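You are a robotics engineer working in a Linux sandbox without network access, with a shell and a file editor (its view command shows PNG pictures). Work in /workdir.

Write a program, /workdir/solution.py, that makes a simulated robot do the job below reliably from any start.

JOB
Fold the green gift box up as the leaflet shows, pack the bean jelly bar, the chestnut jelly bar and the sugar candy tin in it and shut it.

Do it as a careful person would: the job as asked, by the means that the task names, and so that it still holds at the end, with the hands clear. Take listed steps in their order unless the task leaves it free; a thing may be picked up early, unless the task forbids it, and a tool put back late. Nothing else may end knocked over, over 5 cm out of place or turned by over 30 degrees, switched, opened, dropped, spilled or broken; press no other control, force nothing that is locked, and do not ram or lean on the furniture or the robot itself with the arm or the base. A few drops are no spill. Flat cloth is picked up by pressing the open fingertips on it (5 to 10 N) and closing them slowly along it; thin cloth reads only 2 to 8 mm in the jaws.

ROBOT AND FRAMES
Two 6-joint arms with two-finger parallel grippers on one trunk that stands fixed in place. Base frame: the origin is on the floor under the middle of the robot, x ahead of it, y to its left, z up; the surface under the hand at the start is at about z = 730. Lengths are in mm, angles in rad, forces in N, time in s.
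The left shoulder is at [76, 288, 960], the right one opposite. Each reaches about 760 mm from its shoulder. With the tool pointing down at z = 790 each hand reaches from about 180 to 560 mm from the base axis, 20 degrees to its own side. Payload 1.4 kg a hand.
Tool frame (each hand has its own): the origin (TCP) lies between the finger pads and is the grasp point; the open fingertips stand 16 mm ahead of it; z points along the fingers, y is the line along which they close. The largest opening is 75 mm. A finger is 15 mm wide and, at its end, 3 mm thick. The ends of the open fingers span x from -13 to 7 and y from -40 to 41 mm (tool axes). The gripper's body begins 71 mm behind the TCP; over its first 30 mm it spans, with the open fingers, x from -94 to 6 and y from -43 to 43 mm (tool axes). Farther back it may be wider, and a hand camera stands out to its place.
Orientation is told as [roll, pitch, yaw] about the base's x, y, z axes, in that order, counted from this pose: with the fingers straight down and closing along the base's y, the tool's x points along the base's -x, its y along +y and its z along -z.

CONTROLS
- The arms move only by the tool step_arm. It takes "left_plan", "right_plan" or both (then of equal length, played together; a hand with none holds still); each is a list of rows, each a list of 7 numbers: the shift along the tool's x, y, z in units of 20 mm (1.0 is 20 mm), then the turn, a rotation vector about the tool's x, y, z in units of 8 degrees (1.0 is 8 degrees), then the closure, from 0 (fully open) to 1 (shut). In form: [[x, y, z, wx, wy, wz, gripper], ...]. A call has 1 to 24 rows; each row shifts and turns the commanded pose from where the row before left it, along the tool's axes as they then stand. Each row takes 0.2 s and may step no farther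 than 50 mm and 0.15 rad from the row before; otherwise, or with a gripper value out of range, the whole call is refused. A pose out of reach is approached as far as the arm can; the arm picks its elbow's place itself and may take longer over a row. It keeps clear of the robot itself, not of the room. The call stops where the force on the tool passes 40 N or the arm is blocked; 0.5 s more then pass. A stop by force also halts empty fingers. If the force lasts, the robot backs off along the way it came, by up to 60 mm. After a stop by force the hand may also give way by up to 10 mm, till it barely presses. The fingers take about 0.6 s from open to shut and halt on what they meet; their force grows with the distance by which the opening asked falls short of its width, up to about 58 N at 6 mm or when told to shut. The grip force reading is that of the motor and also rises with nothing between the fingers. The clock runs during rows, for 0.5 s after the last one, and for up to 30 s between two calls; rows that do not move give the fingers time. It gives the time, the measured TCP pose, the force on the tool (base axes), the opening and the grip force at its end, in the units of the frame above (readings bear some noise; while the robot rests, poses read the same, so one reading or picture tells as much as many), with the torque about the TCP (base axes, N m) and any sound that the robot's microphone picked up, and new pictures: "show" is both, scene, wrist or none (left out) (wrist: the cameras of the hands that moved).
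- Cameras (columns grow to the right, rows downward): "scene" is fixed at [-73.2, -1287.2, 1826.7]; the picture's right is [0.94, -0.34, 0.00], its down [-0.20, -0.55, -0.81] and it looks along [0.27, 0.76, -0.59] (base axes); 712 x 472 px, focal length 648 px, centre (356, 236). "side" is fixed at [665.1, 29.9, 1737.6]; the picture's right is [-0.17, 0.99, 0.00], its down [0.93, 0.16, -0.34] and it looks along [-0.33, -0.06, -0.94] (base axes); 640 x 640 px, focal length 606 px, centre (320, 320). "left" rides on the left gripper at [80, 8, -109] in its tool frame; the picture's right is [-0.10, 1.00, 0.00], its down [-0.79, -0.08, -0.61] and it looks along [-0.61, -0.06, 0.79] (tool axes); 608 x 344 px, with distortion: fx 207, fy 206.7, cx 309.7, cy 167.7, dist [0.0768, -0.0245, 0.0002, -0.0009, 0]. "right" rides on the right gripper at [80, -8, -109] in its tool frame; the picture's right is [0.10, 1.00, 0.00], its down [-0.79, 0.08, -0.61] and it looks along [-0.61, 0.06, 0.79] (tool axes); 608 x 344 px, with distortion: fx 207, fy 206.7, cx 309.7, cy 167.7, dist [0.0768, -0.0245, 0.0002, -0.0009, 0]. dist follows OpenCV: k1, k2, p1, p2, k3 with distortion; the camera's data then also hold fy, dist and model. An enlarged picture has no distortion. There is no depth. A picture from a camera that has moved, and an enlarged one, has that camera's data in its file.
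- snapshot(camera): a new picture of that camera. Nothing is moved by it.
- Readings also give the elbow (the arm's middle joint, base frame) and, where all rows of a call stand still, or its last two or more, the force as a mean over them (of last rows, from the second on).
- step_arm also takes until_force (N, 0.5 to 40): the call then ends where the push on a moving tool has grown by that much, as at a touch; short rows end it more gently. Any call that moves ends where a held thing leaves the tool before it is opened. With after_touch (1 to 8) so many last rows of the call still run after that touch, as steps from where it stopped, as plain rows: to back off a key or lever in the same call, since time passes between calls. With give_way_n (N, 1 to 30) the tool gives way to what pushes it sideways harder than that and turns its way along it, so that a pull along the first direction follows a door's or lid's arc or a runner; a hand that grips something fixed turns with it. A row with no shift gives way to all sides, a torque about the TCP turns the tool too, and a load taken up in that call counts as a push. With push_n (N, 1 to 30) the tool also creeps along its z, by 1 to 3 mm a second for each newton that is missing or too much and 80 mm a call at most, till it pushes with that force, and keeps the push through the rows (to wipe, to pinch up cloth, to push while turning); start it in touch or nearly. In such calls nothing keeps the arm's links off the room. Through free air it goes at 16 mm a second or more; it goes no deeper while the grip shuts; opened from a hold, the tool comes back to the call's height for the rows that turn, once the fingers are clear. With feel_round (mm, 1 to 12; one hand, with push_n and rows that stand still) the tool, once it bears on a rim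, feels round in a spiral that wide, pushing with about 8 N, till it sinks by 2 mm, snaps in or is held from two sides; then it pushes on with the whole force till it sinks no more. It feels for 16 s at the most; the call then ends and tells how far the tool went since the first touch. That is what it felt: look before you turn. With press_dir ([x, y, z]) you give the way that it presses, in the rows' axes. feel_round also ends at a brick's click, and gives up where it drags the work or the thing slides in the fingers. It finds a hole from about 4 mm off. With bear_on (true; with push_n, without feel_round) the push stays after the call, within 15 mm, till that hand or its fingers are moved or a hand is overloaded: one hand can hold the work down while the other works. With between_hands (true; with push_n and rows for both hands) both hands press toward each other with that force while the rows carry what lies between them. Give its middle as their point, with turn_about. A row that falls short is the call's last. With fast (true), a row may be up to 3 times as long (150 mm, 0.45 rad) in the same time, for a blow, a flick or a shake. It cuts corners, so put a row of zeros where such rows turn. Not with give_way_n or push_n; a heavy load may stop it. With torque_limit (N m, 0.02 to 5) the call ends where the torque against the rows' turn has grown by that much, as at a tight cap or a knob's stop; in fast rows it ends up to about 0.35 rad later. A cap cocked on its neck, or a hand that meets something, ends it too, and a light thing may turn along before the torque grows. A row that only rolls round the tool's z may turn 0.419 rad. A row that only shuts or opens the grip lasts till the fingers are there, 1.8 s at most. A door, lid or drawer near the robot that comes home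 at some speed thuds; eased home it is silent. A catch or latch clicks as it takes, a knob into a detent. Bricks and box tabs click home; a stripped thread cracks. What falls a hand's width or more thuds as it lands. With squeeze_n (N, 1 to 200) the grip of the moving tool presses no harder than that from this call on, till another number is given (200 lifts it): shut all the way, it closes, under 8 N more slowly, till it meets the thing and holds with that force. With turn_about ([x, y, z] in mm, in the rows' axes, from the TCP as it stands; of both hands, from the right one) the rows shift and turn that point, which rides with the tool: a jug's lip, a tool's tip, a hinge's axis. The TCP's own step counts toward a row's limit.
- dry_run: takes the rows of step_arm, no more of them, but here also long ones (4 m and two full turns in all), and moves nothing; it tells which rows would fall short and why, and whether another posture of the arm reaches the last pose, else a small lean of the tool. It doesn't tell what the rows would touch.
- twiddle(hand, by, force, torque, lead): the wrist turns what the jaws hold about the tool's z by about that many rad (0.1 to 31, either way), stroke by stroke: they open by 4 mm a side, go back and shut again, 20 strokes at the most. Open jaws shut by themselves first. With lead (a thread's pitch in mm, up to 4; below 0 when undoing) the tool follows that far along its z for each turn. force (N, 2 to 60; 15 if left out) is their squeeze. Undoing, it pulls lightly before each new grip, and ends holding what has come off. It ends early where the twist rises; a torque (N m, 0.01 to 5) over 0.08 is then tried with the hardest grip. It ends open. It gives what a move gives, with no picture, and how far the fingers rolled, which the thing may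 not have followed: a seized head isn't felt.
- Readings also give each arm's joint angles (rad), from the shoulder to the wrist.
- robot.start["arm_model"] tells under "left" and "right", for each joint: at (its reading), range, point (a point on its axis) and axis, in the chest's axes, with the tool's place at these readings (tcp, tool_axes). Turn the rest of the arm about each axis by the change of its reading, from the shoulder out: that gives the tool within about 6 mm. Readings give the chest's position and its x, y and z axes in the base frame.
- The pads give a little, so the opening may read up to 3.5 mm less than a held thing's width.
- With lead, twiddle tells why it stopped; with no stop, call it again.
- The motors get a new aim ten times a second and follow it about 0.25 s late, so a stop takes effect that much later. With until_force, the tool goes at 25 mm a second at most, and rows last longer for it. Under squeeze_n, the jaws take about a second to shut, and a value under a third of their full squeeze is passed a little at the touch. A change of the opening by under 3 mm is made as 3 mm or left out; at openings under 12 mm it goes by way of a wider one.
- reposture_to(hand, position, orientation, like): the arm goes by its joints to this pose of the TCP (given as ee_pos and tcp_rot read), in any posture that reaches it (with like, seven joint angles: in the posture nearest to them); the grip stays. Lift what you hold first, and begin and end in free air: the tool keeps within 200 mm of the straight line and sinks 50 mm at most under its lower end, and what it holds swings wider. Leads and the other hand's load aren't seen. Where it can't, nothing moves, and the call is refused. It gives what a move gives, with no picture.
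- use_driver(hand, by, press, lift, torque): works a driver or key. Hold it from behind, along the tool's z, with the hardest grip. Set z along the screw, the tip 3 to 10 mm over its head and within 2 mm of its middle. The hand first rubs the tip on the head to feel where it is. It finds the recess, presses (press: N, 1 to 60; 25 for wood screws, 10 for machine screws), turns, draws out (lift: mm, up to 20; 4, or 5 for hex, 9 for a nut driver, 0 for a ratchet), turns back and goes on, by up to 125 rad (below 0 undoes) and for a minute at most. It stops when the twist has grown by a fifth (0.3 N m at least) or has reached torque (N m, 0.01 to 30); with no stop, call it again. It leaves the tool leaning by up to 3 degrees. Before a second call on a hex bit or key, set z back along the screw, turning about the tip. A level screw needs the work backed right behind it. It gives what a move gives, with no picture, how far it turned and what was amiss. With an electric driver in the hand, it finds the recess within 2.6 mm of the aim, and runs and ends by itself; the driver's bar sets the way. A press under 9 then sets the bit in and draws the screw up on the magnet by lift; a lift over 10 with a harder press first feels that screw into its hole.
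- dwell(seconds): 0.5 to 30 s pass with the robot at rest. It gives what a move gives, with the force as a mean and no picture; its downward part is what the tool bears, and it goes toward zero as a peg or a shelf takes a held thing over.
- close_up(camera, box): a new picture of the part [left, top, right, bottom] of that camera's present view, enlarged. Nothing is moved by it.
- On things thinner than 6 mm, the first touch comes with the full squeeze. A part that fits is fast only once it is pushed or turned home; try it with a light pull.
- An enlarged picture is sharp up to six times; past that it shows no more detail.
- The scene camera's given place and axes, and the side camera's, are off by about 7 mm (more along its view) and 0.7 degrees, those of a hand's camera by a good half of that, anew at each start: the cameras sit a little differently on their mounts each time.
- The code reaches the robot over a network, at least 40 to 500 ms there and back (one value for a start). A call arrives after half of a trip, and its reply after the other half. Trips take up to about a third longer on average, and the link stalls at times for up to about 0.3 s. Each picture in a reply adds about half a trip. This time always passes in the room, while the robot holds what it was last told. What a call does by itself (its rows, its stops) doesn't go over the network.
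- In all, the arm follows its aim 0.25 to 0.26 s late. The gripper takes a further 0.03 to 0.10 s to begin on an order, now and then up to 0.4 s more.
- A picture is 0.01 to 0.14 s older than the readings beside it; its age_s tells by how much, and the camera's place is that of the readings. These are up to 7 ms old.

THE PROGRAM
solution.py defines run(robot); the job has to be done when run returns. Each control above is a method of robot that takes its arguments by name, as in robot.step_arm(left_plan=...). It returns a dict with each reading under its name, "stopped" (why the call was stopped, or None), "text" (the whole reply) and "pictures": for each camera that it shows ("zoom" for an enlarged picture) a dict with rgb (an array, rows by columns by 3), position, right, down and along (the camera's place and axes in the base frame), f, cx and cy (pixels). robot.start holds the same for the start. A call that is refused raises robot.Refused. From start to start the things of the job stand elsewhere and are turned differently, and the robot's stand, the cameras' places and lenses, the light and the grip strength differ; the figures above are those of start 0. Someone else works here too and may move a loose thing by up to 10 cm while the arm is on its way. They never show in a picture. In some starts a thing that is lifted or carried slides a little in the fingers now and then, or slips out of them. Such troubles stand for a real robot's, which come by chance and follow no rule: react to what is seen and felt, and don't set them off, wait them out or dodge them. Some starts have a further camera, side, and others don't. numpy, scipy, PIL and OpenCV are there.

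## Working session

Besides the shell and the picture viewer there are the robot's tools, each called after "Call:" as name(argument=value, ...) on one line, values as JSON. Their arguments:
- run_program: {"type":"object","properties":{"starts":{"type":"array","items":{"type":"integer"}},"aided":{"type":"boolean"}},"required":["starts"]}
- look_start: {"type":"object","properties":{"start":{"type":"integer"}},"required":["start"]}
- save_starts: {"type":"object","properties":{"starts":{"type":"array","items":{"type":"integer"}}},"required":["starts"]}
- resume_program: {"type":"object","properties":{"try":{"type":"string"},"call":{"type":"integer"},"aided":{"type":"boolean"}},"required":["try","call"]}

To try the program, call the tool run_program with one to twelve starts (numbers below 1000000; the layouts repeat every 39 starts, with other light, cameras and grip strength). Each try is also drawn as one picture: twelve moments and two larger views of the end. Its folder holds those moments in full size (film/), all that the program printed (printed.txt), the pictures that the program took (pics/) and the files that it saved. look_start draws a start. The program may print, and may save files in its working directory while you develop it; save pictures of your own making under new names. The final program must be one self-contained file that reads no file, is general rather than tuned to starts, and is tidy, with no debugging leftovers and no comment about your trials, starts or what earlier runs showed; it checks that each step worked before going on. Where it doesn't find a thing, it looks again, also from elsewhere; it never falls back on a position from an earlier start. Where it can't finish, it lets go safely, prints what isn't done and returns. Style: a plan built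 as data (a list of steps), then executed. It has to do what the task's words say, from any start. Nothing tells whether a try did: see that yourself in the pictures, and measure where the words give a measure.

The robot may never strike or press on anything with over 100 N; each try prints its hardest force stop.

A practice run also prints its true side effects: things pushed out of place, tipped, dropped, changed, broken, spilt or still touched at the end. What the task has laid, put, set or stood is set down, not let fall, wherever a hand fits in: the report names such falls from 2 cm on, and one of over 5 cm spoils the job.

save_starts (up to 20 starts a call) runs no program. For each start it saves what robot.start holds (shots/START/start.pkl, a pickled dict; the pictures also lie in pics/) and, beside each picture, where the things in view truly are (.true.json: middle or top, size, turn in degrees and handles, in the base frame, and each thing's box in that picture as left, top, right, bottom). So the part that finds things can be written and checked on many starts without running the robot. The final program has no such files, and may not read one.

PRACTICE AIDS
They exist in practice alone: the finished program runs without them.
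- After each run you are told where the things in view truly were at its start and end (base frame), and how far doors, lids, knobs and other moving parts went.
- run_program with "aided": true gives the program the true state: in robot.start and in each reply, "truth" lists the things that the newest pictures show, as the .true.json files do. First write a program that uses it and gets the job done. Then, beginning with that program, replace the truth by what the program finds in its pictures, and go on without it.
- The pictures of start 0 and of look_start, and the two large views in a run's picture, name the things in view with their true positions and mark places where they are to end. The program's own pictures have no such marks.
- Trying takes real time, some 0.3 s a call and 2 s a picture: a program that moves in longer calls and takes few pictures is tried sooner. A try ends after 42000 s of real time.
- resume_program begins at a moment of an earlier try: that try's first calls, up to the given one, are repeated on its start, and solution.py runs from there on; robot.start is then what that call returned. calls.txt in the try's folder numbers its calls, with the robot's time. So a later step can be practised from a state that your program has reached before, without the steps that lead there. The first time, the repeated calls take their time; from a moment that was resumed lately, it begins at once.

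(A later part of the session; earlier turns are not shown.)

```bash
cd /workdir && wc src/* && cat src/a_geom.py src/b_arm.py src/c_blank.py
```

```text
  100   282  2123 src/a_geom.py
  152   951  6713 src/b_arm.py
  114   704  5448 src/c_blank.py
  281  1814 14978 src/d_vision.py
  125   774  6002 src/e_scene.py
  192  1116  9696 src/f_rig.py
  190  1145  9486 src/g_bench.py
  135   901  7781 src/h_pack.py
  299  2341 18455 src/i_fold.py
  106   782  5694 src/j_plan.py
 1694 10810 86376 total
import re
from collections import Counter, namedtuple
from functools import lru_cache
from itertools import product
from operator import methodcaller as call

import cv2
import numpy as np
from scipy.optimize import least_squares
from scipy.spatial import cKDTree
from scipy.spatial.transform import Rotation

# ---------------------------------------------------------------- geometry

TABLE = 730.0
HANDS = {"left": 1, "right": -1}
DOWN = np.diag([-1.0, 1.0, -1.0])
UP = np.array([0.0, 0.0, 1.0])


def vec(*values):
    return np.array(values, float)


def unit(v):
    return v / np.linalg.norm(v, axis=-1, keepdims=True)


def best(options):
    """Of tuples that begin with a merit, the one with the highest."""
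    return max(options, key=lambda option: option[0])


def cis(deg):
    return np.exp(1j * np.radians(deg))


def turn(rotation):
    return cv2.Rodrigues(np.array(rotation, float))[0]


def rotvec(matrix):
    return cv2.Rodrigues(np.ascontiguousarray(matrix))[0].ravel()


def rx(deg):
    return turn([np.radians(deg), 0, 0])


def ry(deg):
    return turn([0, np.radians(deg), 0])


def rz(deg):
    return turn([0, 0, np.radians(deg)])


def wrap(deg, period=360.0):
    return (deg + period / 2) % period - period / 2


def frame(p=(0, 0, 0), R=np.eye(3)):
    T = np.eye(4)
    T[:3, :3], T[:3, 3] = R, p
    return T


def inverse(T):
    return frame(-T[:3, :3].T @ T[:3, 3], T[:3, :3].T)


def carry(T, points):
    return np.asarray(points, float) @ T[:3, :3].T + T[:3, 3]


def about(point, R):
    return frame(point - R @ point, R)


def yaw_of(T):
    return np.degrees(np.arctan2(T[1, 0], T[0, 0]))


def on_table(x, y, yaw=0.0):
    return frame((x, y, TABLE), rz(yaw))


def level(T):
    return on_table(*T[:2, 3], yaw_of(T))


def inside(polygon, points):
    """Which of the plane points lie within the polygon."""
    a, b = polygon, np.roll(polygon, -1, 0)
    x, y = points[:, :1], points[:, 1:2]
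    spans = (a[:, 1] > y) != (b[:, 1] > y)
    cross = a[:, 0] + (y - a[:, 1]) * (b[:, 0] - a[:, 0]) / (b[:, 1] - a[:, 1] + 1e-12)
    return (spans & (x < cross)).sum(1) % 2 == 1


# ---------------------------------------------------------------- the arms

UPPER_ARM, FOREARM, WRIST, BEND = 264.0, 252.24, 74.0, np.radians(13.76)
TOOL = vec(44, 0, 166.3)
JOINT_LOW = np.radians([-140, -86, 25, -84, -84, -114])
JOINT_HIGH = np.radians([140, 116, 170, 84, 84, 114])
CHEST_FRONT, CHEST_BOTTOM = 185.0, 810.0
SHOULDERS = {hand: vec(80, 290 * s) for hand, s in HANDS.items()}
SHOULDER_TORQUE = 6200.0  # N mm; with more, the shoulder lags so far that the arm counts as blocked
STIFFNESS = vec(80, 80, 80, 10, 10, 10) * 1000.0


def arm_chain(hand, q):
    """The tool's frame, and a point on each joint's axis with that axis."""
    heading = turn([0, 0, q[0]])
    pitch = q[1] + q[2] + q[3]
    along = lambda angle: heading @ vec(np.sin(angle), 0, np.cos(angle))
    foot = vec(60, 300 * HANDS[hand], 960)
    shoulder = foot + 20 * heading[:, 0]
    elbow = shoulder + UPPER_ARM * along(q[1])
    cuff = elbow + FOREARM * along(q[1] + q[2] - BEND)
    wrist = cuff + WRIST * along(pitch)
    R4 = heading @ turn([0, pitch - np.pi, 0])
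    R5 = R4 @ turn([q[4], 0, 0])
    R = R5 @ turn([0, 0, q[5]]) @ DOWN
    points = np.array([foot, shoulder, elbow, cuff, wrist, wrist])
    axes = np.array([heading[:, 2], heading[:, 1], heading[:, 1], heading[:, 1], R4[:, 0], R5[:, 2]])
    return frame(wrist + R @ TOOL, R), points, axes


def forward(hand, q):
    return arm_chain(hand, q)[0]


def backward(hand, T):
    w = carry(T, -TOOL) - vec(60, 300 * HANDS[hand], 960)
    heading = np.arctan2(w[1], w[0])
    pitch, q4, q5 = Rotation.from_matrix(turn([0, 0, -heading]) @ T[:3, :3] @ DOWN).as_euler("YXZ")
    pitch += np.pi
    r, z = np.hypot(w[0], w[1]) - 20 - WRIST * np.sin(pitch), w[2] - WRIST * np.cos(pitch)
    elbow = np.arccos(np.clip((r * r + z * z - UPPER_ARM ** 2 - FOREARM ** 2) / (2 * UPPER_ARM * FOREARM), -1, 1))
    shoulder = np.arctan2(r, z) - np.arctan2(FOREARM * np.sin(elbow), UPPER_ARM + FOREARM * np.cos(elbow))
    return vec(heading, shoulder, elbow + BEND, pitch - shoulder - elbow - BEND, q4, q5)


SAG = np.radians([0, 0.07, 0.04, 0.35, 0.4, 0])
PLAY = np.radians([0, 0, 0, 0.09, 0.06, 0])
FRICTION = np.radians([0.1, 0.27, 0.22, 0.09, 0.14, 0.15])
TIP = vec(1, 0, 16)
JAWS = 75.0


def droop(hand, q):
    """How far the links hang beyond their motors under their own weight."""
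    T, points, axes = arm_chain(hand, q)
    centres = np.vstack([(points[1:4] + points[2:5]) / 2, carry(T, [(-44, 0, -150), (-40, 0, -90)])])
    levers = centres[:, None] - points
    torques = (axes[:, 1] * levers[..., 0] - axes[:, 0] * levers[..., 1]) * np.tri(5, 6, 1)
    torque = vec(1.2, 0.9, 0.45, 0.35, 0.6) @ torques * 0.00981
    return SAG * (torque - vec(0, 8.5, 4.2, 0, 0, 0)) + PLAY * np.tanh(torque / 0.05)


def read_frame(reply, hand):
    return frame(reply[hand + "_ee_pos"], Rotation.from_euler("xyz", reply[hand + "_tcp_rot"]).as_matrix() @ DOWN)


def camera_frame(picture):
    axes = np.array([picture["right"], picture["down"], picture["along"]]).T
    return frame(picture["position"], Rotation.from_matrix(axes).as_matrix())


def corners(xs, ys, zs):
    return np.array([(x, y, z) for x in xs for y in ys for z in zs], float)


HAND_RIM = np.vstack([corners((-94, 7), (-44, 44), (-101, -62)), corners((-75, -13), (-31, 31), (-200, -140)),
                      corners((95,), (-20, 20), (-135, -95))])


def hand_pieces(gap):
    """The gripper as convex pieces, in tool axes."""
    sections = [((-5, 7), 3, 17), ((-24, 7), 8, -11), ((-60, 7), 26, -52), ((-90, 7), 29, -74)]
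    pieces = [corners((-94, 7), (-44, 44), (-101, -62)), corners((-75, -13), (-31, 31), (-200, -101))]
    for s in (-1, 1):
        rings = [corners(xs, (s * gap / 2, s * (gap / 2 + thick)), [z]) for xs, thick, z in sections]
        pieces += [np.vstack(pair) for pair in zip(rings, rings[1:])]
    return pieces


CAMERA_PIECES = [corners((68, 95), (-20, 20), (-128, -98)), corners((-20, 70), (-8, 8), (-150, -125))]


@lru_cache(maxsize=None)
def hand_cloud(gap):
    """Points all through the gripper and its camera, in tool axes."""
    t = np.linspace(0, 1, 7)[:, None, None, None]
    points = np.vstack([(p[:, None] * t + p * (1 - t)).reshape(-1, 3) for p in hand_pieces(gap) + CAMERA_PIECES])
    return points[np.unique(np.round(points / 7), axis=0, return_index=True)[1]]


BALL = unit(np.delete(corners(*[(-1, 0, 1)] * 3), 13, 0))


def arm_cloud(hand, q):
    """Points over the links and the wrist's motors."""
    _, (_, shoulder, elbow, cuff, wrist, _), axes = arm_chain(hand, q)
    balls = [(centre, 53) for end in (shoulder, cuff) for centre in np.linspace(elbow, end, 9)] + [(elbow, 64)]
    balls += [(centre, 40) for centre in np.linspace(wrist, wrist + 68 * axes[4], 3)]
    return np.vstack([centre + radius * BALL for centre, radius in balls])


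def skeleton(hand, q):
    """Points along the links from the elbow to the wrist."""
    points = arm_chain(hand, q)[1]
    return np.vstack([np.linspace(points[2], points[3], 12), np.linspace(points[3], points[4], 4)])


class Arm:
    """One arm, with the errors that lie between its readings and the truth."""

    def __init__(self, hand, reply):
        self.hand = hand
        self.errors = np.zeros(15)  # joint offsets, shift of the foot, shift and turn of the camera
        self.command = read_frame(reply, hand)
        self.read_mount = inverse(self.command) @ camera_frame(reply["pictures"][hand])
        self.heading = np.zeros(6)
        self.adrift = True

    def tool(self, q, errors=None):
        e = self.errors if errors is None else errors
        return frame(e[6:9]) @ forward(self.hand, q + e[:6] + droop(self.hand, q))

    def mount(self, errors=None):
        e = self.errors if errors is None else errors
        return self.read_mount @ frame(e[9:12], turn(e[12:15]))

    def motors(self, T, force=np.zeros(3), point=TIP):
        """The motor angles that bring the tool to T and make it push with that force at that point."""
        q = backward(self.hand, frame(-self.errors[6:9]) @ T)
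        reached, points, axes = arm_chain(self.hand, q)
        torque = np.cross(axes, carry(reached, point) - points) @ force
        q = q - self.errors[:6]
        return q - droop(self.hand, q) + torque * (1 / STIFFNESS + SAG / 1000)

    def room(self, T, force=np.zeros(3), point=TIP):
        """How many degrees the joints are from their limits at T, or how many mm the hand is from the chest."""
        q = np.array([self.motors(T), self.motors(T, force, point)])
        rim = carry(T, HAND_RIM)
        chest = np.maximum(rim[:, 0] - CHEST_FRONT, CHEST_BOTTOM - rim[:, 2])
        return min(np.degrees(np.minimum(q - JOINT_LOW, JOINT_HIGH - q)).min(), chest.min())


# ---------------------------------------------------------------- the blank
# Box frame: origin on the table under the middle of the floor panel, u toward the lid, v to the left.

CARD = 3.0


def mirrored(half):
    return half + [(u, -v) for u, v in reversed(half)]


def blank_panels():
    """name -> (parent, point on the crease, axis about which it folds up, outline)"""
    panels = {
        "floor": (None, (0, 0), (0, 1), mirrored([(-59.1, 81.5), (59.2, 81.5)])),
        "front wall": ("floor", (-59.1, 0), (0, 1), mirrored([(-100, 83), (-59.1, 83)])),
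        "wall top": ("front wall", (-100, 0), (0, 1), mirrored([(-106.9, 78.8), (-100, 79.2)])),
        "inner wall": ("wall top", (-106.9, 0), (0, 1), mirrored(
            [(-146.3, 27), (-149.3, 30), (-149.3, 60), (-146.3, 63.5), (-146.3, 75.7), (-106.9, 78.8)])),
        "back wall": ("floor", (59.2, 0), (0, -1), mirrored([(59.2, 81.5), (100, 81.5)])),
        "lid": ("back wall", (100, 0), (0, -1), mirrored([(100, 77), (208.7, 77)])),
        "lid flap": ("lid", (208.7, 0), (0, -1), mirrored([(208.7, 72.2), (241.3, 60.8)])),
    }
    for name, s in HANDS.items():
        pairs = {
            " side": ("floor", (0, 81.5), (s, 0), [(-55.8, 81.5), (-55.8, 122.7), (55.8, 122.7), (55.8, 81.5)]),
            " front ear": (name + " side", (-55.8, 100), (0, 1),
                           [(-55.8, 84.8), (-109, 84.8), (-109, 110.2), (-89.8, 120.5), (-55.8, 120.5)]),
            " back ear": (name + " side", (55.8, 100), (0, -1),
                          [(55.8, 120.5), (84.4, 120.5), (103.9, 110.3), (103.9, 84.8), (55.8, 84.8)]),
            " lid wing": ("lid", (150, 77), (s, 0),
                          [(107.3, 77), (108, 83.2), (111.2, 88.5), (119.5, 96.8), (130.2, 103.7),
                           (142.8, 110), (189, 110), (202.4, 77)]),
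        }
        for part, (parent, (u, v), axis, outline) in pairs.items():
            panels[name + part] = (parent, (u, s * v), axis, [(a, s * b) for a, b in outline])
    return {name: (parent, vec(*point, CARD / 2), vec(*axis, 0), np.array(outline, float))
            for name, (parent, point, axis, outline) in panels.items()}


PANELS = blank_panels()
NAMES = list(PANELS)
CREASES = NAMES[1:]


def lineage(name):
    return [] if name == "floor" else [name] + lineage(PANELS[name][0])


def panel_frames(box, folds):
    """Where each panel's flat coordinates lie, given the box's frame and the folds in degrees."""
    frames = {"floor": box}
    for name in CREASES:
        parent, point, axis, _ = PANELS[name]
        frames[name] = frames[parent] @ about(point, turn(axis * np.radians(folds[name])))
    return frames


def cut_edges(spacing=3.0):
    """Points along the cut edges of the blank: their panels, flat places and outward normals."""
    owners, places, normals = [], [], []
    for index, name in enumerate(NAMES):
        outline = PANELS[name][3]
        for a, b in zip(outline, np.roll(outline, -1, 0)):
            count = int(np.linalg.norm(b - a) / spacing)
            if count < 2:
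                continue
            points = a + np.outer((np.arange(count) + 0.5) / count, b - a)
            normal = unit(vec(a[1] - b[1], b[0] - a[0]))
            if inside(outline, (a + b)[None] / 2 + 0.5 * normal)[0]:
                normal = -normal
            cut = ~np.any([inside(panel[3], points + 0.5 * normal) for panel in PANELS.values()], 0)
            owners += [index] * cut.sum()
            places += list(points[cut])
            normals += [normal] * cut.sum()
    return np.array(owners), np.array(places), np.array(normals)


EDGE_PANEL, EDGE_PLACE, EDGE_NORMAL = cut_edges()
MIDDLE = vec(46, 0, 0)


@lru_cache(maxsize=None)
def panel_cloud(name):
    grid = corners(np.arange(-148, 242, 6), np.arange(-120, 121, 6), [CARD / 2])
    return grid[inside(PANELS[name][3], grid[:, :2])]


def blank_cloud(box, folds):
    """Points all over the card."""
    return np.vstack([carry(T, panel_cloud(name)) for name, T in panel_frames(box, folds).items()])


def between(start, goal):
    """Poses of the flat blank as its middle goes straight from one pose to the other and it turns evenly."""
    a, b, twist = carry(start, MIDDLE), carry(goal, MIDDLE), wrap(yaw_of(goal) - yaw_of(start))
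    count = 2 + int(max(abs(twist) / 8, np.linalg.norm(b - a) / 25))
    return [frame(a + (b - a) * t, rz(yaw_of(start) + twist * t)) @ frame(-MIDDLE) for t in np.linspace(0, 1, count)]


def slide_spots(poses, front):
    """A spot on the blank for each hand that stays on the table, within reach and apart from the other in all poses."""
    spots = corners(np.arange(-130, 231, 20), np.arange(-100, 101, 20), [CARD])
    spots = spots[np.any([inside(panel[3], spots[:, :2]) for panel in PANELS.values()], 0)
                  & (np.linalg.norm(spots[:, None, :2] - EDGE_PLACE, axis=2).min(1) > 14)]
    places = np.array([carry(pose, spots)[:, :2] for pose in poses])
    ahead = np.minimum(places[..., 0] - 280, 4 * (places[..., 0] - front - 20))
    ease = [np.minimum(500 - np.linalg.norm(places - (30, 245 * s), axis=2), ahead).min(0) for s in HANDS.values()]
    apart = (places[:, :, None, 1] - places[:, None, :, 1]).min(0) - 70
    span = np.linalg.norm(spots[:, None] - spots, axis=2)
    score = np.minimum(np.minimum(ease[0][:, None], ease[1]), np.minimum(apart, 30)) + np.minimum(span, 230) / 4
    return spots[list(np.unravel_index(score.argmax(), score.shape))]
```

```bash
cd /workdir && cat src/d_vision.py
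```

```text
# ---------------------------------------------------------------- seeing the blank

def balanced(rgb):
    """The picture without its colour cast, taking the table's mat for grey."""
    for tolerance in (0.35, 0.15):
        pixels = rgb[::4, ::4].reshape(-1, 3)
        grey = pixels[pixels.min(1) > np.maximum(50, (1 - tolerance) * pixels.max(1))]
        if len(grey) > 100:
            rgb = rgb / np.median(grey / grey.mean(1, keepdims=True), 0)
    return rgb


def contrast(a, b):
    return (a - b) / (a + b + 12)


class View:
    """A picture freed of distortion, with its camera's frame and the part of it that shows the room."""

    def __init__(self, picture):
        rgb = picture["rgb"]
        self.focal = vec(picture["f"], picture.get("fy") or picture["f"])
        self.centre = vec(picture["cx"], picture["cy"])
        self.camera = camera_frame(picture)
        self.clear = np.ones(rgb.shape[:2], np.float32)
        if picture.get("dist") is not None:
            K = np.vstack([np.c_[np.diag(self.focal), self.centre], [0, 0, 1]])
            maps = cv2.initUndistortRectifyMap(K, vec(*picture["dist"]), None, K, rgb.shape[1::-1], cv2.CV_32FC1)
            rgb, self.clear = (cv2.remap(image, *maps, cv2.INTER_LINEAR) for image in (rgb, self.clear))
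        self.clear = cv2.erode(self.clear, np.ones((5, 5), np.uint8), borderValue=0)
        self.rgb = balanced(cv2.GaussianBlur(rgb.astype(np.float32), (0, 0), 0.7))
        red, green, blue = cv2.split(self.rgb)
        self.excess, self.green = green - red, contrast(green, red)
        self.tints = {"red": contrast((red + blue) / 2, green), "yellow": contrast(np.minimum(red, green), blue)}
        self.doubt = vec(0.7, 0.7, 0.7, 0.003, 0.003, 0.003)

    def project(self, points):
        return points[..., :2] / np.maximum(points[..., 2:], 5) * self.focal + self.centre

    def pixels(self, points):
        return self.project(carry(inverse(self.camera), points))

    def rays(self, pixels):
        return np.c_[(pixels - self.centre) / self.focal, np.ones(len(pixels))]

    def hide(self, piece, margin):
        """Mask a convex thing, given by its corners in the base frame."""
        points = carry(inverse(self.camera), piece)
        if points[:, 2].max() > 5:
            hull = cv2.convexHull(self.project(points).astype(np.int32))
            cv2.fillConvexPoly(self.clear, hull, 0)
            cv2.polylines(self.clear, [hull], True, 0, 2 * margin)


def sample(image, pixels):
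    grid = pixels.astype(np.float32).reshape(len(pixels), -1, 2)
    values = cv2.remap(image, grid[..., 0], grid[..., 1], cv2.INTER_LINEAR)
    return values.reshape(pixels.shape[:-1] + image.shape[2:])


def card_depth(frames, rays):
    """The depth of the nearest green face along each ray; frames are in camera axes."""
    depth = np.full(len(rays), np.inf)
    for name, T in frames.items():
        eye, directions = inverse(T)[:3, 3], rays @ T[:3, :3]
        reach = ((CARD if eye[2] > CARD / 2 else 0) - eye[2]) / (directions[:, 2] + 1e-12)
        hit = (reach > 0) & inside(PANELS[name][3], eye[:2] + reach[:, None] * directions[:, :2])
        depth = np.where(hit, np.minimum(depth, reach), depth)
    return depth


Edges = namedtuple("Edges", "panel point normal offset found")


def match_edges(view, camera, frames, reach, chosen=slice(None)):
    """For each cut edge that should show, how many pixels off it the green ends."""
    frames = {name: inverse(camera) @ T for name, T in frames.items()}
    panel = EDGE_PANEL[chosen]
    stack = np.array([frames[name] for name in NAMES])[panel]
    R, origin = stack[:, :3, :3], stack[:, :3, 3]
    upper = -(R[:, :, 2] * origin).sum(1) > CARD / 2
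    point = np.einsum("nij,nj->ni", R, np.c_[EDGE_PLACE[chosen], upper * CARD]) + origin
    outward = np.einsum("nij,nj->ni", R[:, :, :2], EDGE_NORMAL[chosen])
    facing = R[:, :, 2] * np.where(upper, 1, -1)[:, None]
    pixel = view.project(point)
    normal = unit((view.project(point + np.cross(outward, facing)) - pixel)[:, ::-1] * (1, -1) + 1e-9)
    breadth = ((view.project(point + outward) - pixel) * normal).sum(1)
    normal *= np.sign(breadth)[:, None]
    rim = ((view.project(point - CARD * facing) - pixel) * normal).sum(1)
    beyond = card_depth(frames, view.rays(pixel + 3.5 * normal))
    shows = ((point[:, 2] > 20) & (np.abs(breadth) > 0.15)
             & (np.minimum(sample(view.clear, pixel - 3 * normal), sample(view.clear, pixel + 3 * normal)) > 0.99)
             & (card_depth(frames, view.rays(pixel)) > point[:, 2] - 1)
             & (np.isinf(beyond) | (rim > 1.5) & (beyond > point[:, 2] + 8)))
    steps = np.arange(-reach - 2, reach + 2.1, 0.5)
    line = pixel[:, None] + steps[:, None] * normal[:, None]
    excess, green, clear = (sample(image, line) for image in (view.excess, view.green, view.clear))
    drop = excess[:, 2:-6] - excess[:, 6:-2]
    ends = ((green[:, :-8] > 0.13) & (np.minimum(green[:, 6:-2], green[:, 8:]) < 0.65 * green[:, :-8])
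            & (drop > 3) & (np.minimum(clear[:, :-8], clear[:, 8:]) > 0.99))
    ends = ends[:, 1:-1] & (drop[:, 1:-1] >= np.maximum(drop[:, :-2], drop[:, 2:]))
    steps = steps[5:-5]
    rows, best = np.arange(len(ends)), np.where(ends, np.abs(steps), np.inf).argmin(1)
    a, b, c = (drop[rows, best + k] for k in range(3))
    offset = steps[best] + 0.25 * (a - c) / np.minimum(a - 2 * b + c, -1e-6)
    return Edges(*(values[shows] for values in (panel, point, normal, offset, ends[rows, best])))


CARRIED_BY = np.array([[crease in lineage(name) for crease in CREASES] for name in NAMES])
Fit = namedtuple("Fit", "box folds cameras weights hits misses")


def fit_blank(views, box, folds, box_doubt, fold_doubt, reaches):
    """Fit the box's place, its folds and small camera errors to the edges in the views."""
    doubt = np.concatenate([box_doubt, np.radians(fold_doubt)] + [view.doubt for view in views])
    change = np.zeros(len(doubt))

    def state():
        moved = frame(box[:3, 3] + change[:3], turn(change[3:6]) @ box[:3, :3])
        bent = {name: folds[name] + np.degrees(d) for name, d in zip(CREASES, change[6:20])}
        return moved, bent, [view.camera @ frame(d[:3], turn(d[3:]))
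                             for view, d in zip(views, change[20:].reshape(-1, 6))]

    for reach in reaches:
        moved, bent, cameras = state()
        frames = panel_frames(moved, bent)
        pivots = np.array([carry(frames[name], PANELS[name][1]) for name in CREASES])
        axes = np.array([frames[name][:3, :3] @ PANELS[name][2] for name in CREASES])
        matches = [match_edges(view, camera, frames, reach) for view, camera in zip(views, cameras)]
        blocks = []
        for k, (view, camera, edges) in enumerate(zip(views, cameras, matches)):
            point = edges.point[edges.found]
            slope = edges.normal[edges.found] * view.focal / point[:, 2:]
            slope = np.c_[slope, -(slope * point[:, :2]).sum(1) / point[:, 2]]
            place, pull = carry(camera, point), slope @ camera[:3, :3].T
            block = np.zeros((len(point), len(change)))
            block[:, :6] = np.c_[pull, np.cross(place - moved[:3, 3], pull)]
            block[:, 6:20] = ((np.cross(axes, place[:, None] - pivots) * pull[:, None]).sum(2)
                              * CARRIED_BY[edges.panel[edges.found]])
            block[:, 20 + 6 * k:26 + 6 * k] = -np.c_[slope, np.cross(point, slope)]
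            blocks.append(block)
        J, offset = np.vstack(blocks), np.concatenate([edges.offset[edges.found] for edges in matches])
        step, scale = np.zeros(len(change)), max(0.5, reach / 5)
        for spread in (4 * scale, 2 * scale, scale, scale):
            weight = 0.1 / (spread ** 2 + (offset - J @ step) ** 2)
            weights = J.T @ (J * weight[:, None])
            step = np.linalg.solve(weights + np.diag(doubt ** -2), J.T @ (weight * offset) - change / doubt ** 2)
        change += step
    panel = np.concatenate([edges.panel for edges in matches])
    close = np.concatenate([edges.found & (np.abs(edges.offset) < 1.2) for edges in matches])
    hits, misses = (np.bincount(panel[which], minlength=len(NAMES)) for which in (close, ~close))
    return Fit(*state(), weights, hits, misses)


def likeliest_folds(views, box, folds, guesses):
    """The folds, changed by that guess with which the edges that move agree best with the views."""
    chosen = CARRIED_BY[:, [CREASES.index(crease) for crease in guesses[0]]].any(1)[EDGE_PANEL]

    def merit(bent):
        matches = [match_edges(view, view.camera, panel_frames(box, bent), 4, chosen) for view in views]
        return sum(np.where(m.found, 1 - np.abs(m.offset) / 3, -0.5).sum() for m in matches)

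    return max(({**folds, **guess} for guess in guesses), key=merit)


# ---------------------------------------------------------------- calibration

FINGER_BACK = [(11, 3.9), (5, 4.8), (-2, 6.2), (-10, 7.7), (-20, 11.7), (-30, 16.0), (-40, 20.3), (-48, 23.5)]


def finger_marks(arm, views):
    """Rays to the outline of the open fingers, with the tool points and directions that they measure."""
    image = np.mean([view.rgb[..., 1] + view.excess for view in views], 0)
    marks = [(vec(6, s * (JAWS / 2 + thick), z), vec(0, s, 0)) for s in (-1, 1) for z, thick in FINGER_BACK]
    marks += [(vec(5, s * (JAWS / 2 + 1.5), 17.3), vec(0, 0, 1)) for s in (-1, 1)]
    steps, found = np.arange(-7, 7, 0.1), []
    for point, direction in marks:
        line = views[0].project(carry(inverse(arm.mount()), point + steps[:, None] * direction))
        profile = cv2.GaussianBlur(sample(image, line), (1, 0), sigmaX=0.1, sigmaY=4).ravel()
        found.append((point, line[5 + np.argmax(profile[10:] - profile[:-10])], direction))
    return found


def calibrate(arms, sightings, box, marks):
    """Find both arms' errors and the box's place from camera poses measured against the flat blank."""
    doubt = np.r_[np.radians([1, 0.7, 0.8, 4, 2.5, 2.5]), 20, 8, 8, 4, 4, 4, np.radians([0.3] * 3)]
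    doubt = np.r_[doubt, doubt, 100, 100, 1]

    def placed(x):
        return frame(box[:3, 3] + (x[30], x[31], 0), turn([0, 0, x[32]]) @ box[:3, :3])

    def residuals(x):
        errors = dict(zip(HANDS, (x[:15], x[15:30])))
        parts = []
        for view, relative, root in sightings:
            arm, e = arms[view.hand], errors[view.hand]
            slip = inverse(placed(x) @ relative) @ arm.tool(view.joints, e) @ arm.mount(e)
            parts.append(root @ np.r_[slip[:3, 3], rotvec(slip[:3, :3])])
        for view, found in marks:
            to_camera = inverse(arms[view.hand].mount(errors[view.hand]))
            point, pixel, direction = (np.array(column) for column in zip(*found))
            along = np.where(direction[:, 2:] > 0, (0, 1, 0), (0, 0, -1) + 0.35 * direction)
            seen = view.project(carry(to_camera, point))
            normal = unit((view.project(carry(to_camera, point + along)) - seen)[:, ::-1] * (1, -1))
            parts.append(((pixel - seen) * normal).sum(1) / 0.4)
        return np.concatenate(parts + [x / doubt])

    start = np.r_[arms["left"].errors, arms["right"].errors, 0, 0, 0]
    result = least_squares(residuals, start, x_scale=doubt, loss="soft_l1", f_scale=2, max_nfev=30)
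    arms["left"].errors, arms["right"].errors = result.x[:15], result.x[15:30]
    misfit = np.linalg.norm(result.fun[:6 * len(sightings)].reshape(-1, 6), axis=1)
    return placed(result.x), misfit


# ---------------------------------------------------------------- the table from above

CELL = 4.0
MAP_X, MAP_Y = np.meshgrid(np.arange(40, 1000, CELL), np.arange(-620, 800, CELL), indexing="ij")
FLAT = dict.fromkeys(CREASES, 0.0)
FIXED = np.full(20, 1e-5)


def from_above(view, image, height):
    """An image of the view laid out on a level plane over the table."""
    points = carry(inverse(view.camera), np.dstack([MAP_X, MAP_Y, np.full_like(MAP_X, TABLE + height)]))
    return sample(image, np.where(points[..., 2:] > 20, view.project(points), -9))


def search_blank(view, folds=FLAT):
    """The likeliest places of the blank, folded like that, in one view, best first."""
    seen = from_above(view, np.where(view.green > 0.13, 1, -1).astype(np.float32) * view.clear, CARD)
    if seen.max() <= 0:
        return []
    sight = vec(np.median(MAP_X[seen > 0]), np.median(MAP_Y[seen > 0]), TABLE) - view.camera[:3, 3]
    outlines = [carry(T, np.pad(PANELS[name][3], ((0, 0), (0, 1)))) for name, T in panel_frames(frame(), folds).items()]
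    half, places = 66, []
    seen = np.pad(seen, half)
    for yaw in range(0, 360, 6):
        shape = np.zeros((2 * half + 1,) * 2, np.float32)
        for points in outlines:
            outline = ((points @ rz(yaw).T)[:, :2] - points[:, 2:] * sight[:2] / sight[2]) / CELL + half
            cv2.fillPoly(shape, [np.round(outline[:, ::-1]).astype(np.int32)], 1)
        scores = cv2.matchTemplate(seen, 2 * shape - cv2.dilate(shape, np.ones((11, 11))), cv2.TM_CCORR)
        cell = np.unravel_index(scores.argmax(), scores.shape)
        places.append((scores[cell], frame((MAP_X[cell], MAP_Y[cell], TABLE), rz(yaw))))
    peaks = [place for k, place in enumerate(places) if place[0] >= max(places[k - 1][0], places[k - 59][0])]
    return [box for _, box in sorted(peaks, key=lambda place: -place[0])[:3]]


def sight_blank(view, boxes):
    """The camera's pose against the flat blank and that pose's weight, or None where no guess fits."""
    view.doubt = vec(20, 20, 20, 0.08, 0.08, 0.08)
    reaches = (30, 24, 20, 16, 12, 8, 6, 4, 3, 3)
    fit = max((fit_blank([view], box, FLAT, FIXED[:6], FIXED[6:], reaches) for box in boxes),
              key=lambda fit: fit.hits.sum() - fit.misses.sum(), default=None)
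    if fit is None or fit.hits.sum() < max(70, 4 * fit.misses.sum()):
        return None
    spread = np.linalg.inv(fit.weights[20:, 20:] + np.diag(view.doubt ** -2)) + np.diag([0.4 ** 2] * 3 + [0.002 ** 2] * 3)
    return view, inverse(fit.box) @ fit.cameras[0], np.linalg.cholesky(np.linalg.inv(spread)).T


def trusted(fit):
    return fit.hits.sum() > max(40, 1.8 * fit.misses.sum())


def track_blank(views, box, folds, guesses):
    """Fit the blank where it was, else near there, else wherever the first view shows its shape."""
    def attempt(box, wide):
        if wide:
            box = fit_blank(views, box, folds, vec(30, 30, 0.1, 1e-3, 1e-3, 0.3), np.ones(len(CREASES)), (30, 24, 18, 12, 8, 5)).box
        bent = likeliest_folds(views, box, folds, guesses) if guesses else folds
        return fit_blank(views, box, bent, vec(6, 6, 0.5, 0.004, 0.004, 0.06), np.full(len(CREASES), 4.0), (10, 7, 5, 3, 3))

    fits = [attempt(level(box), False)]
    if fits[0].hits.sum() < 4 * fits[0].misses.sum():
        fits.append(attempt(level(box), True))
    if not any(map(trusted, fits)):
        fits += [attempt(guess, True) for guess in search_blank(views[0], folds)]
    return max(fits, key=lambda fit: fit.hits.sum() - fit.misses.sum())
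```

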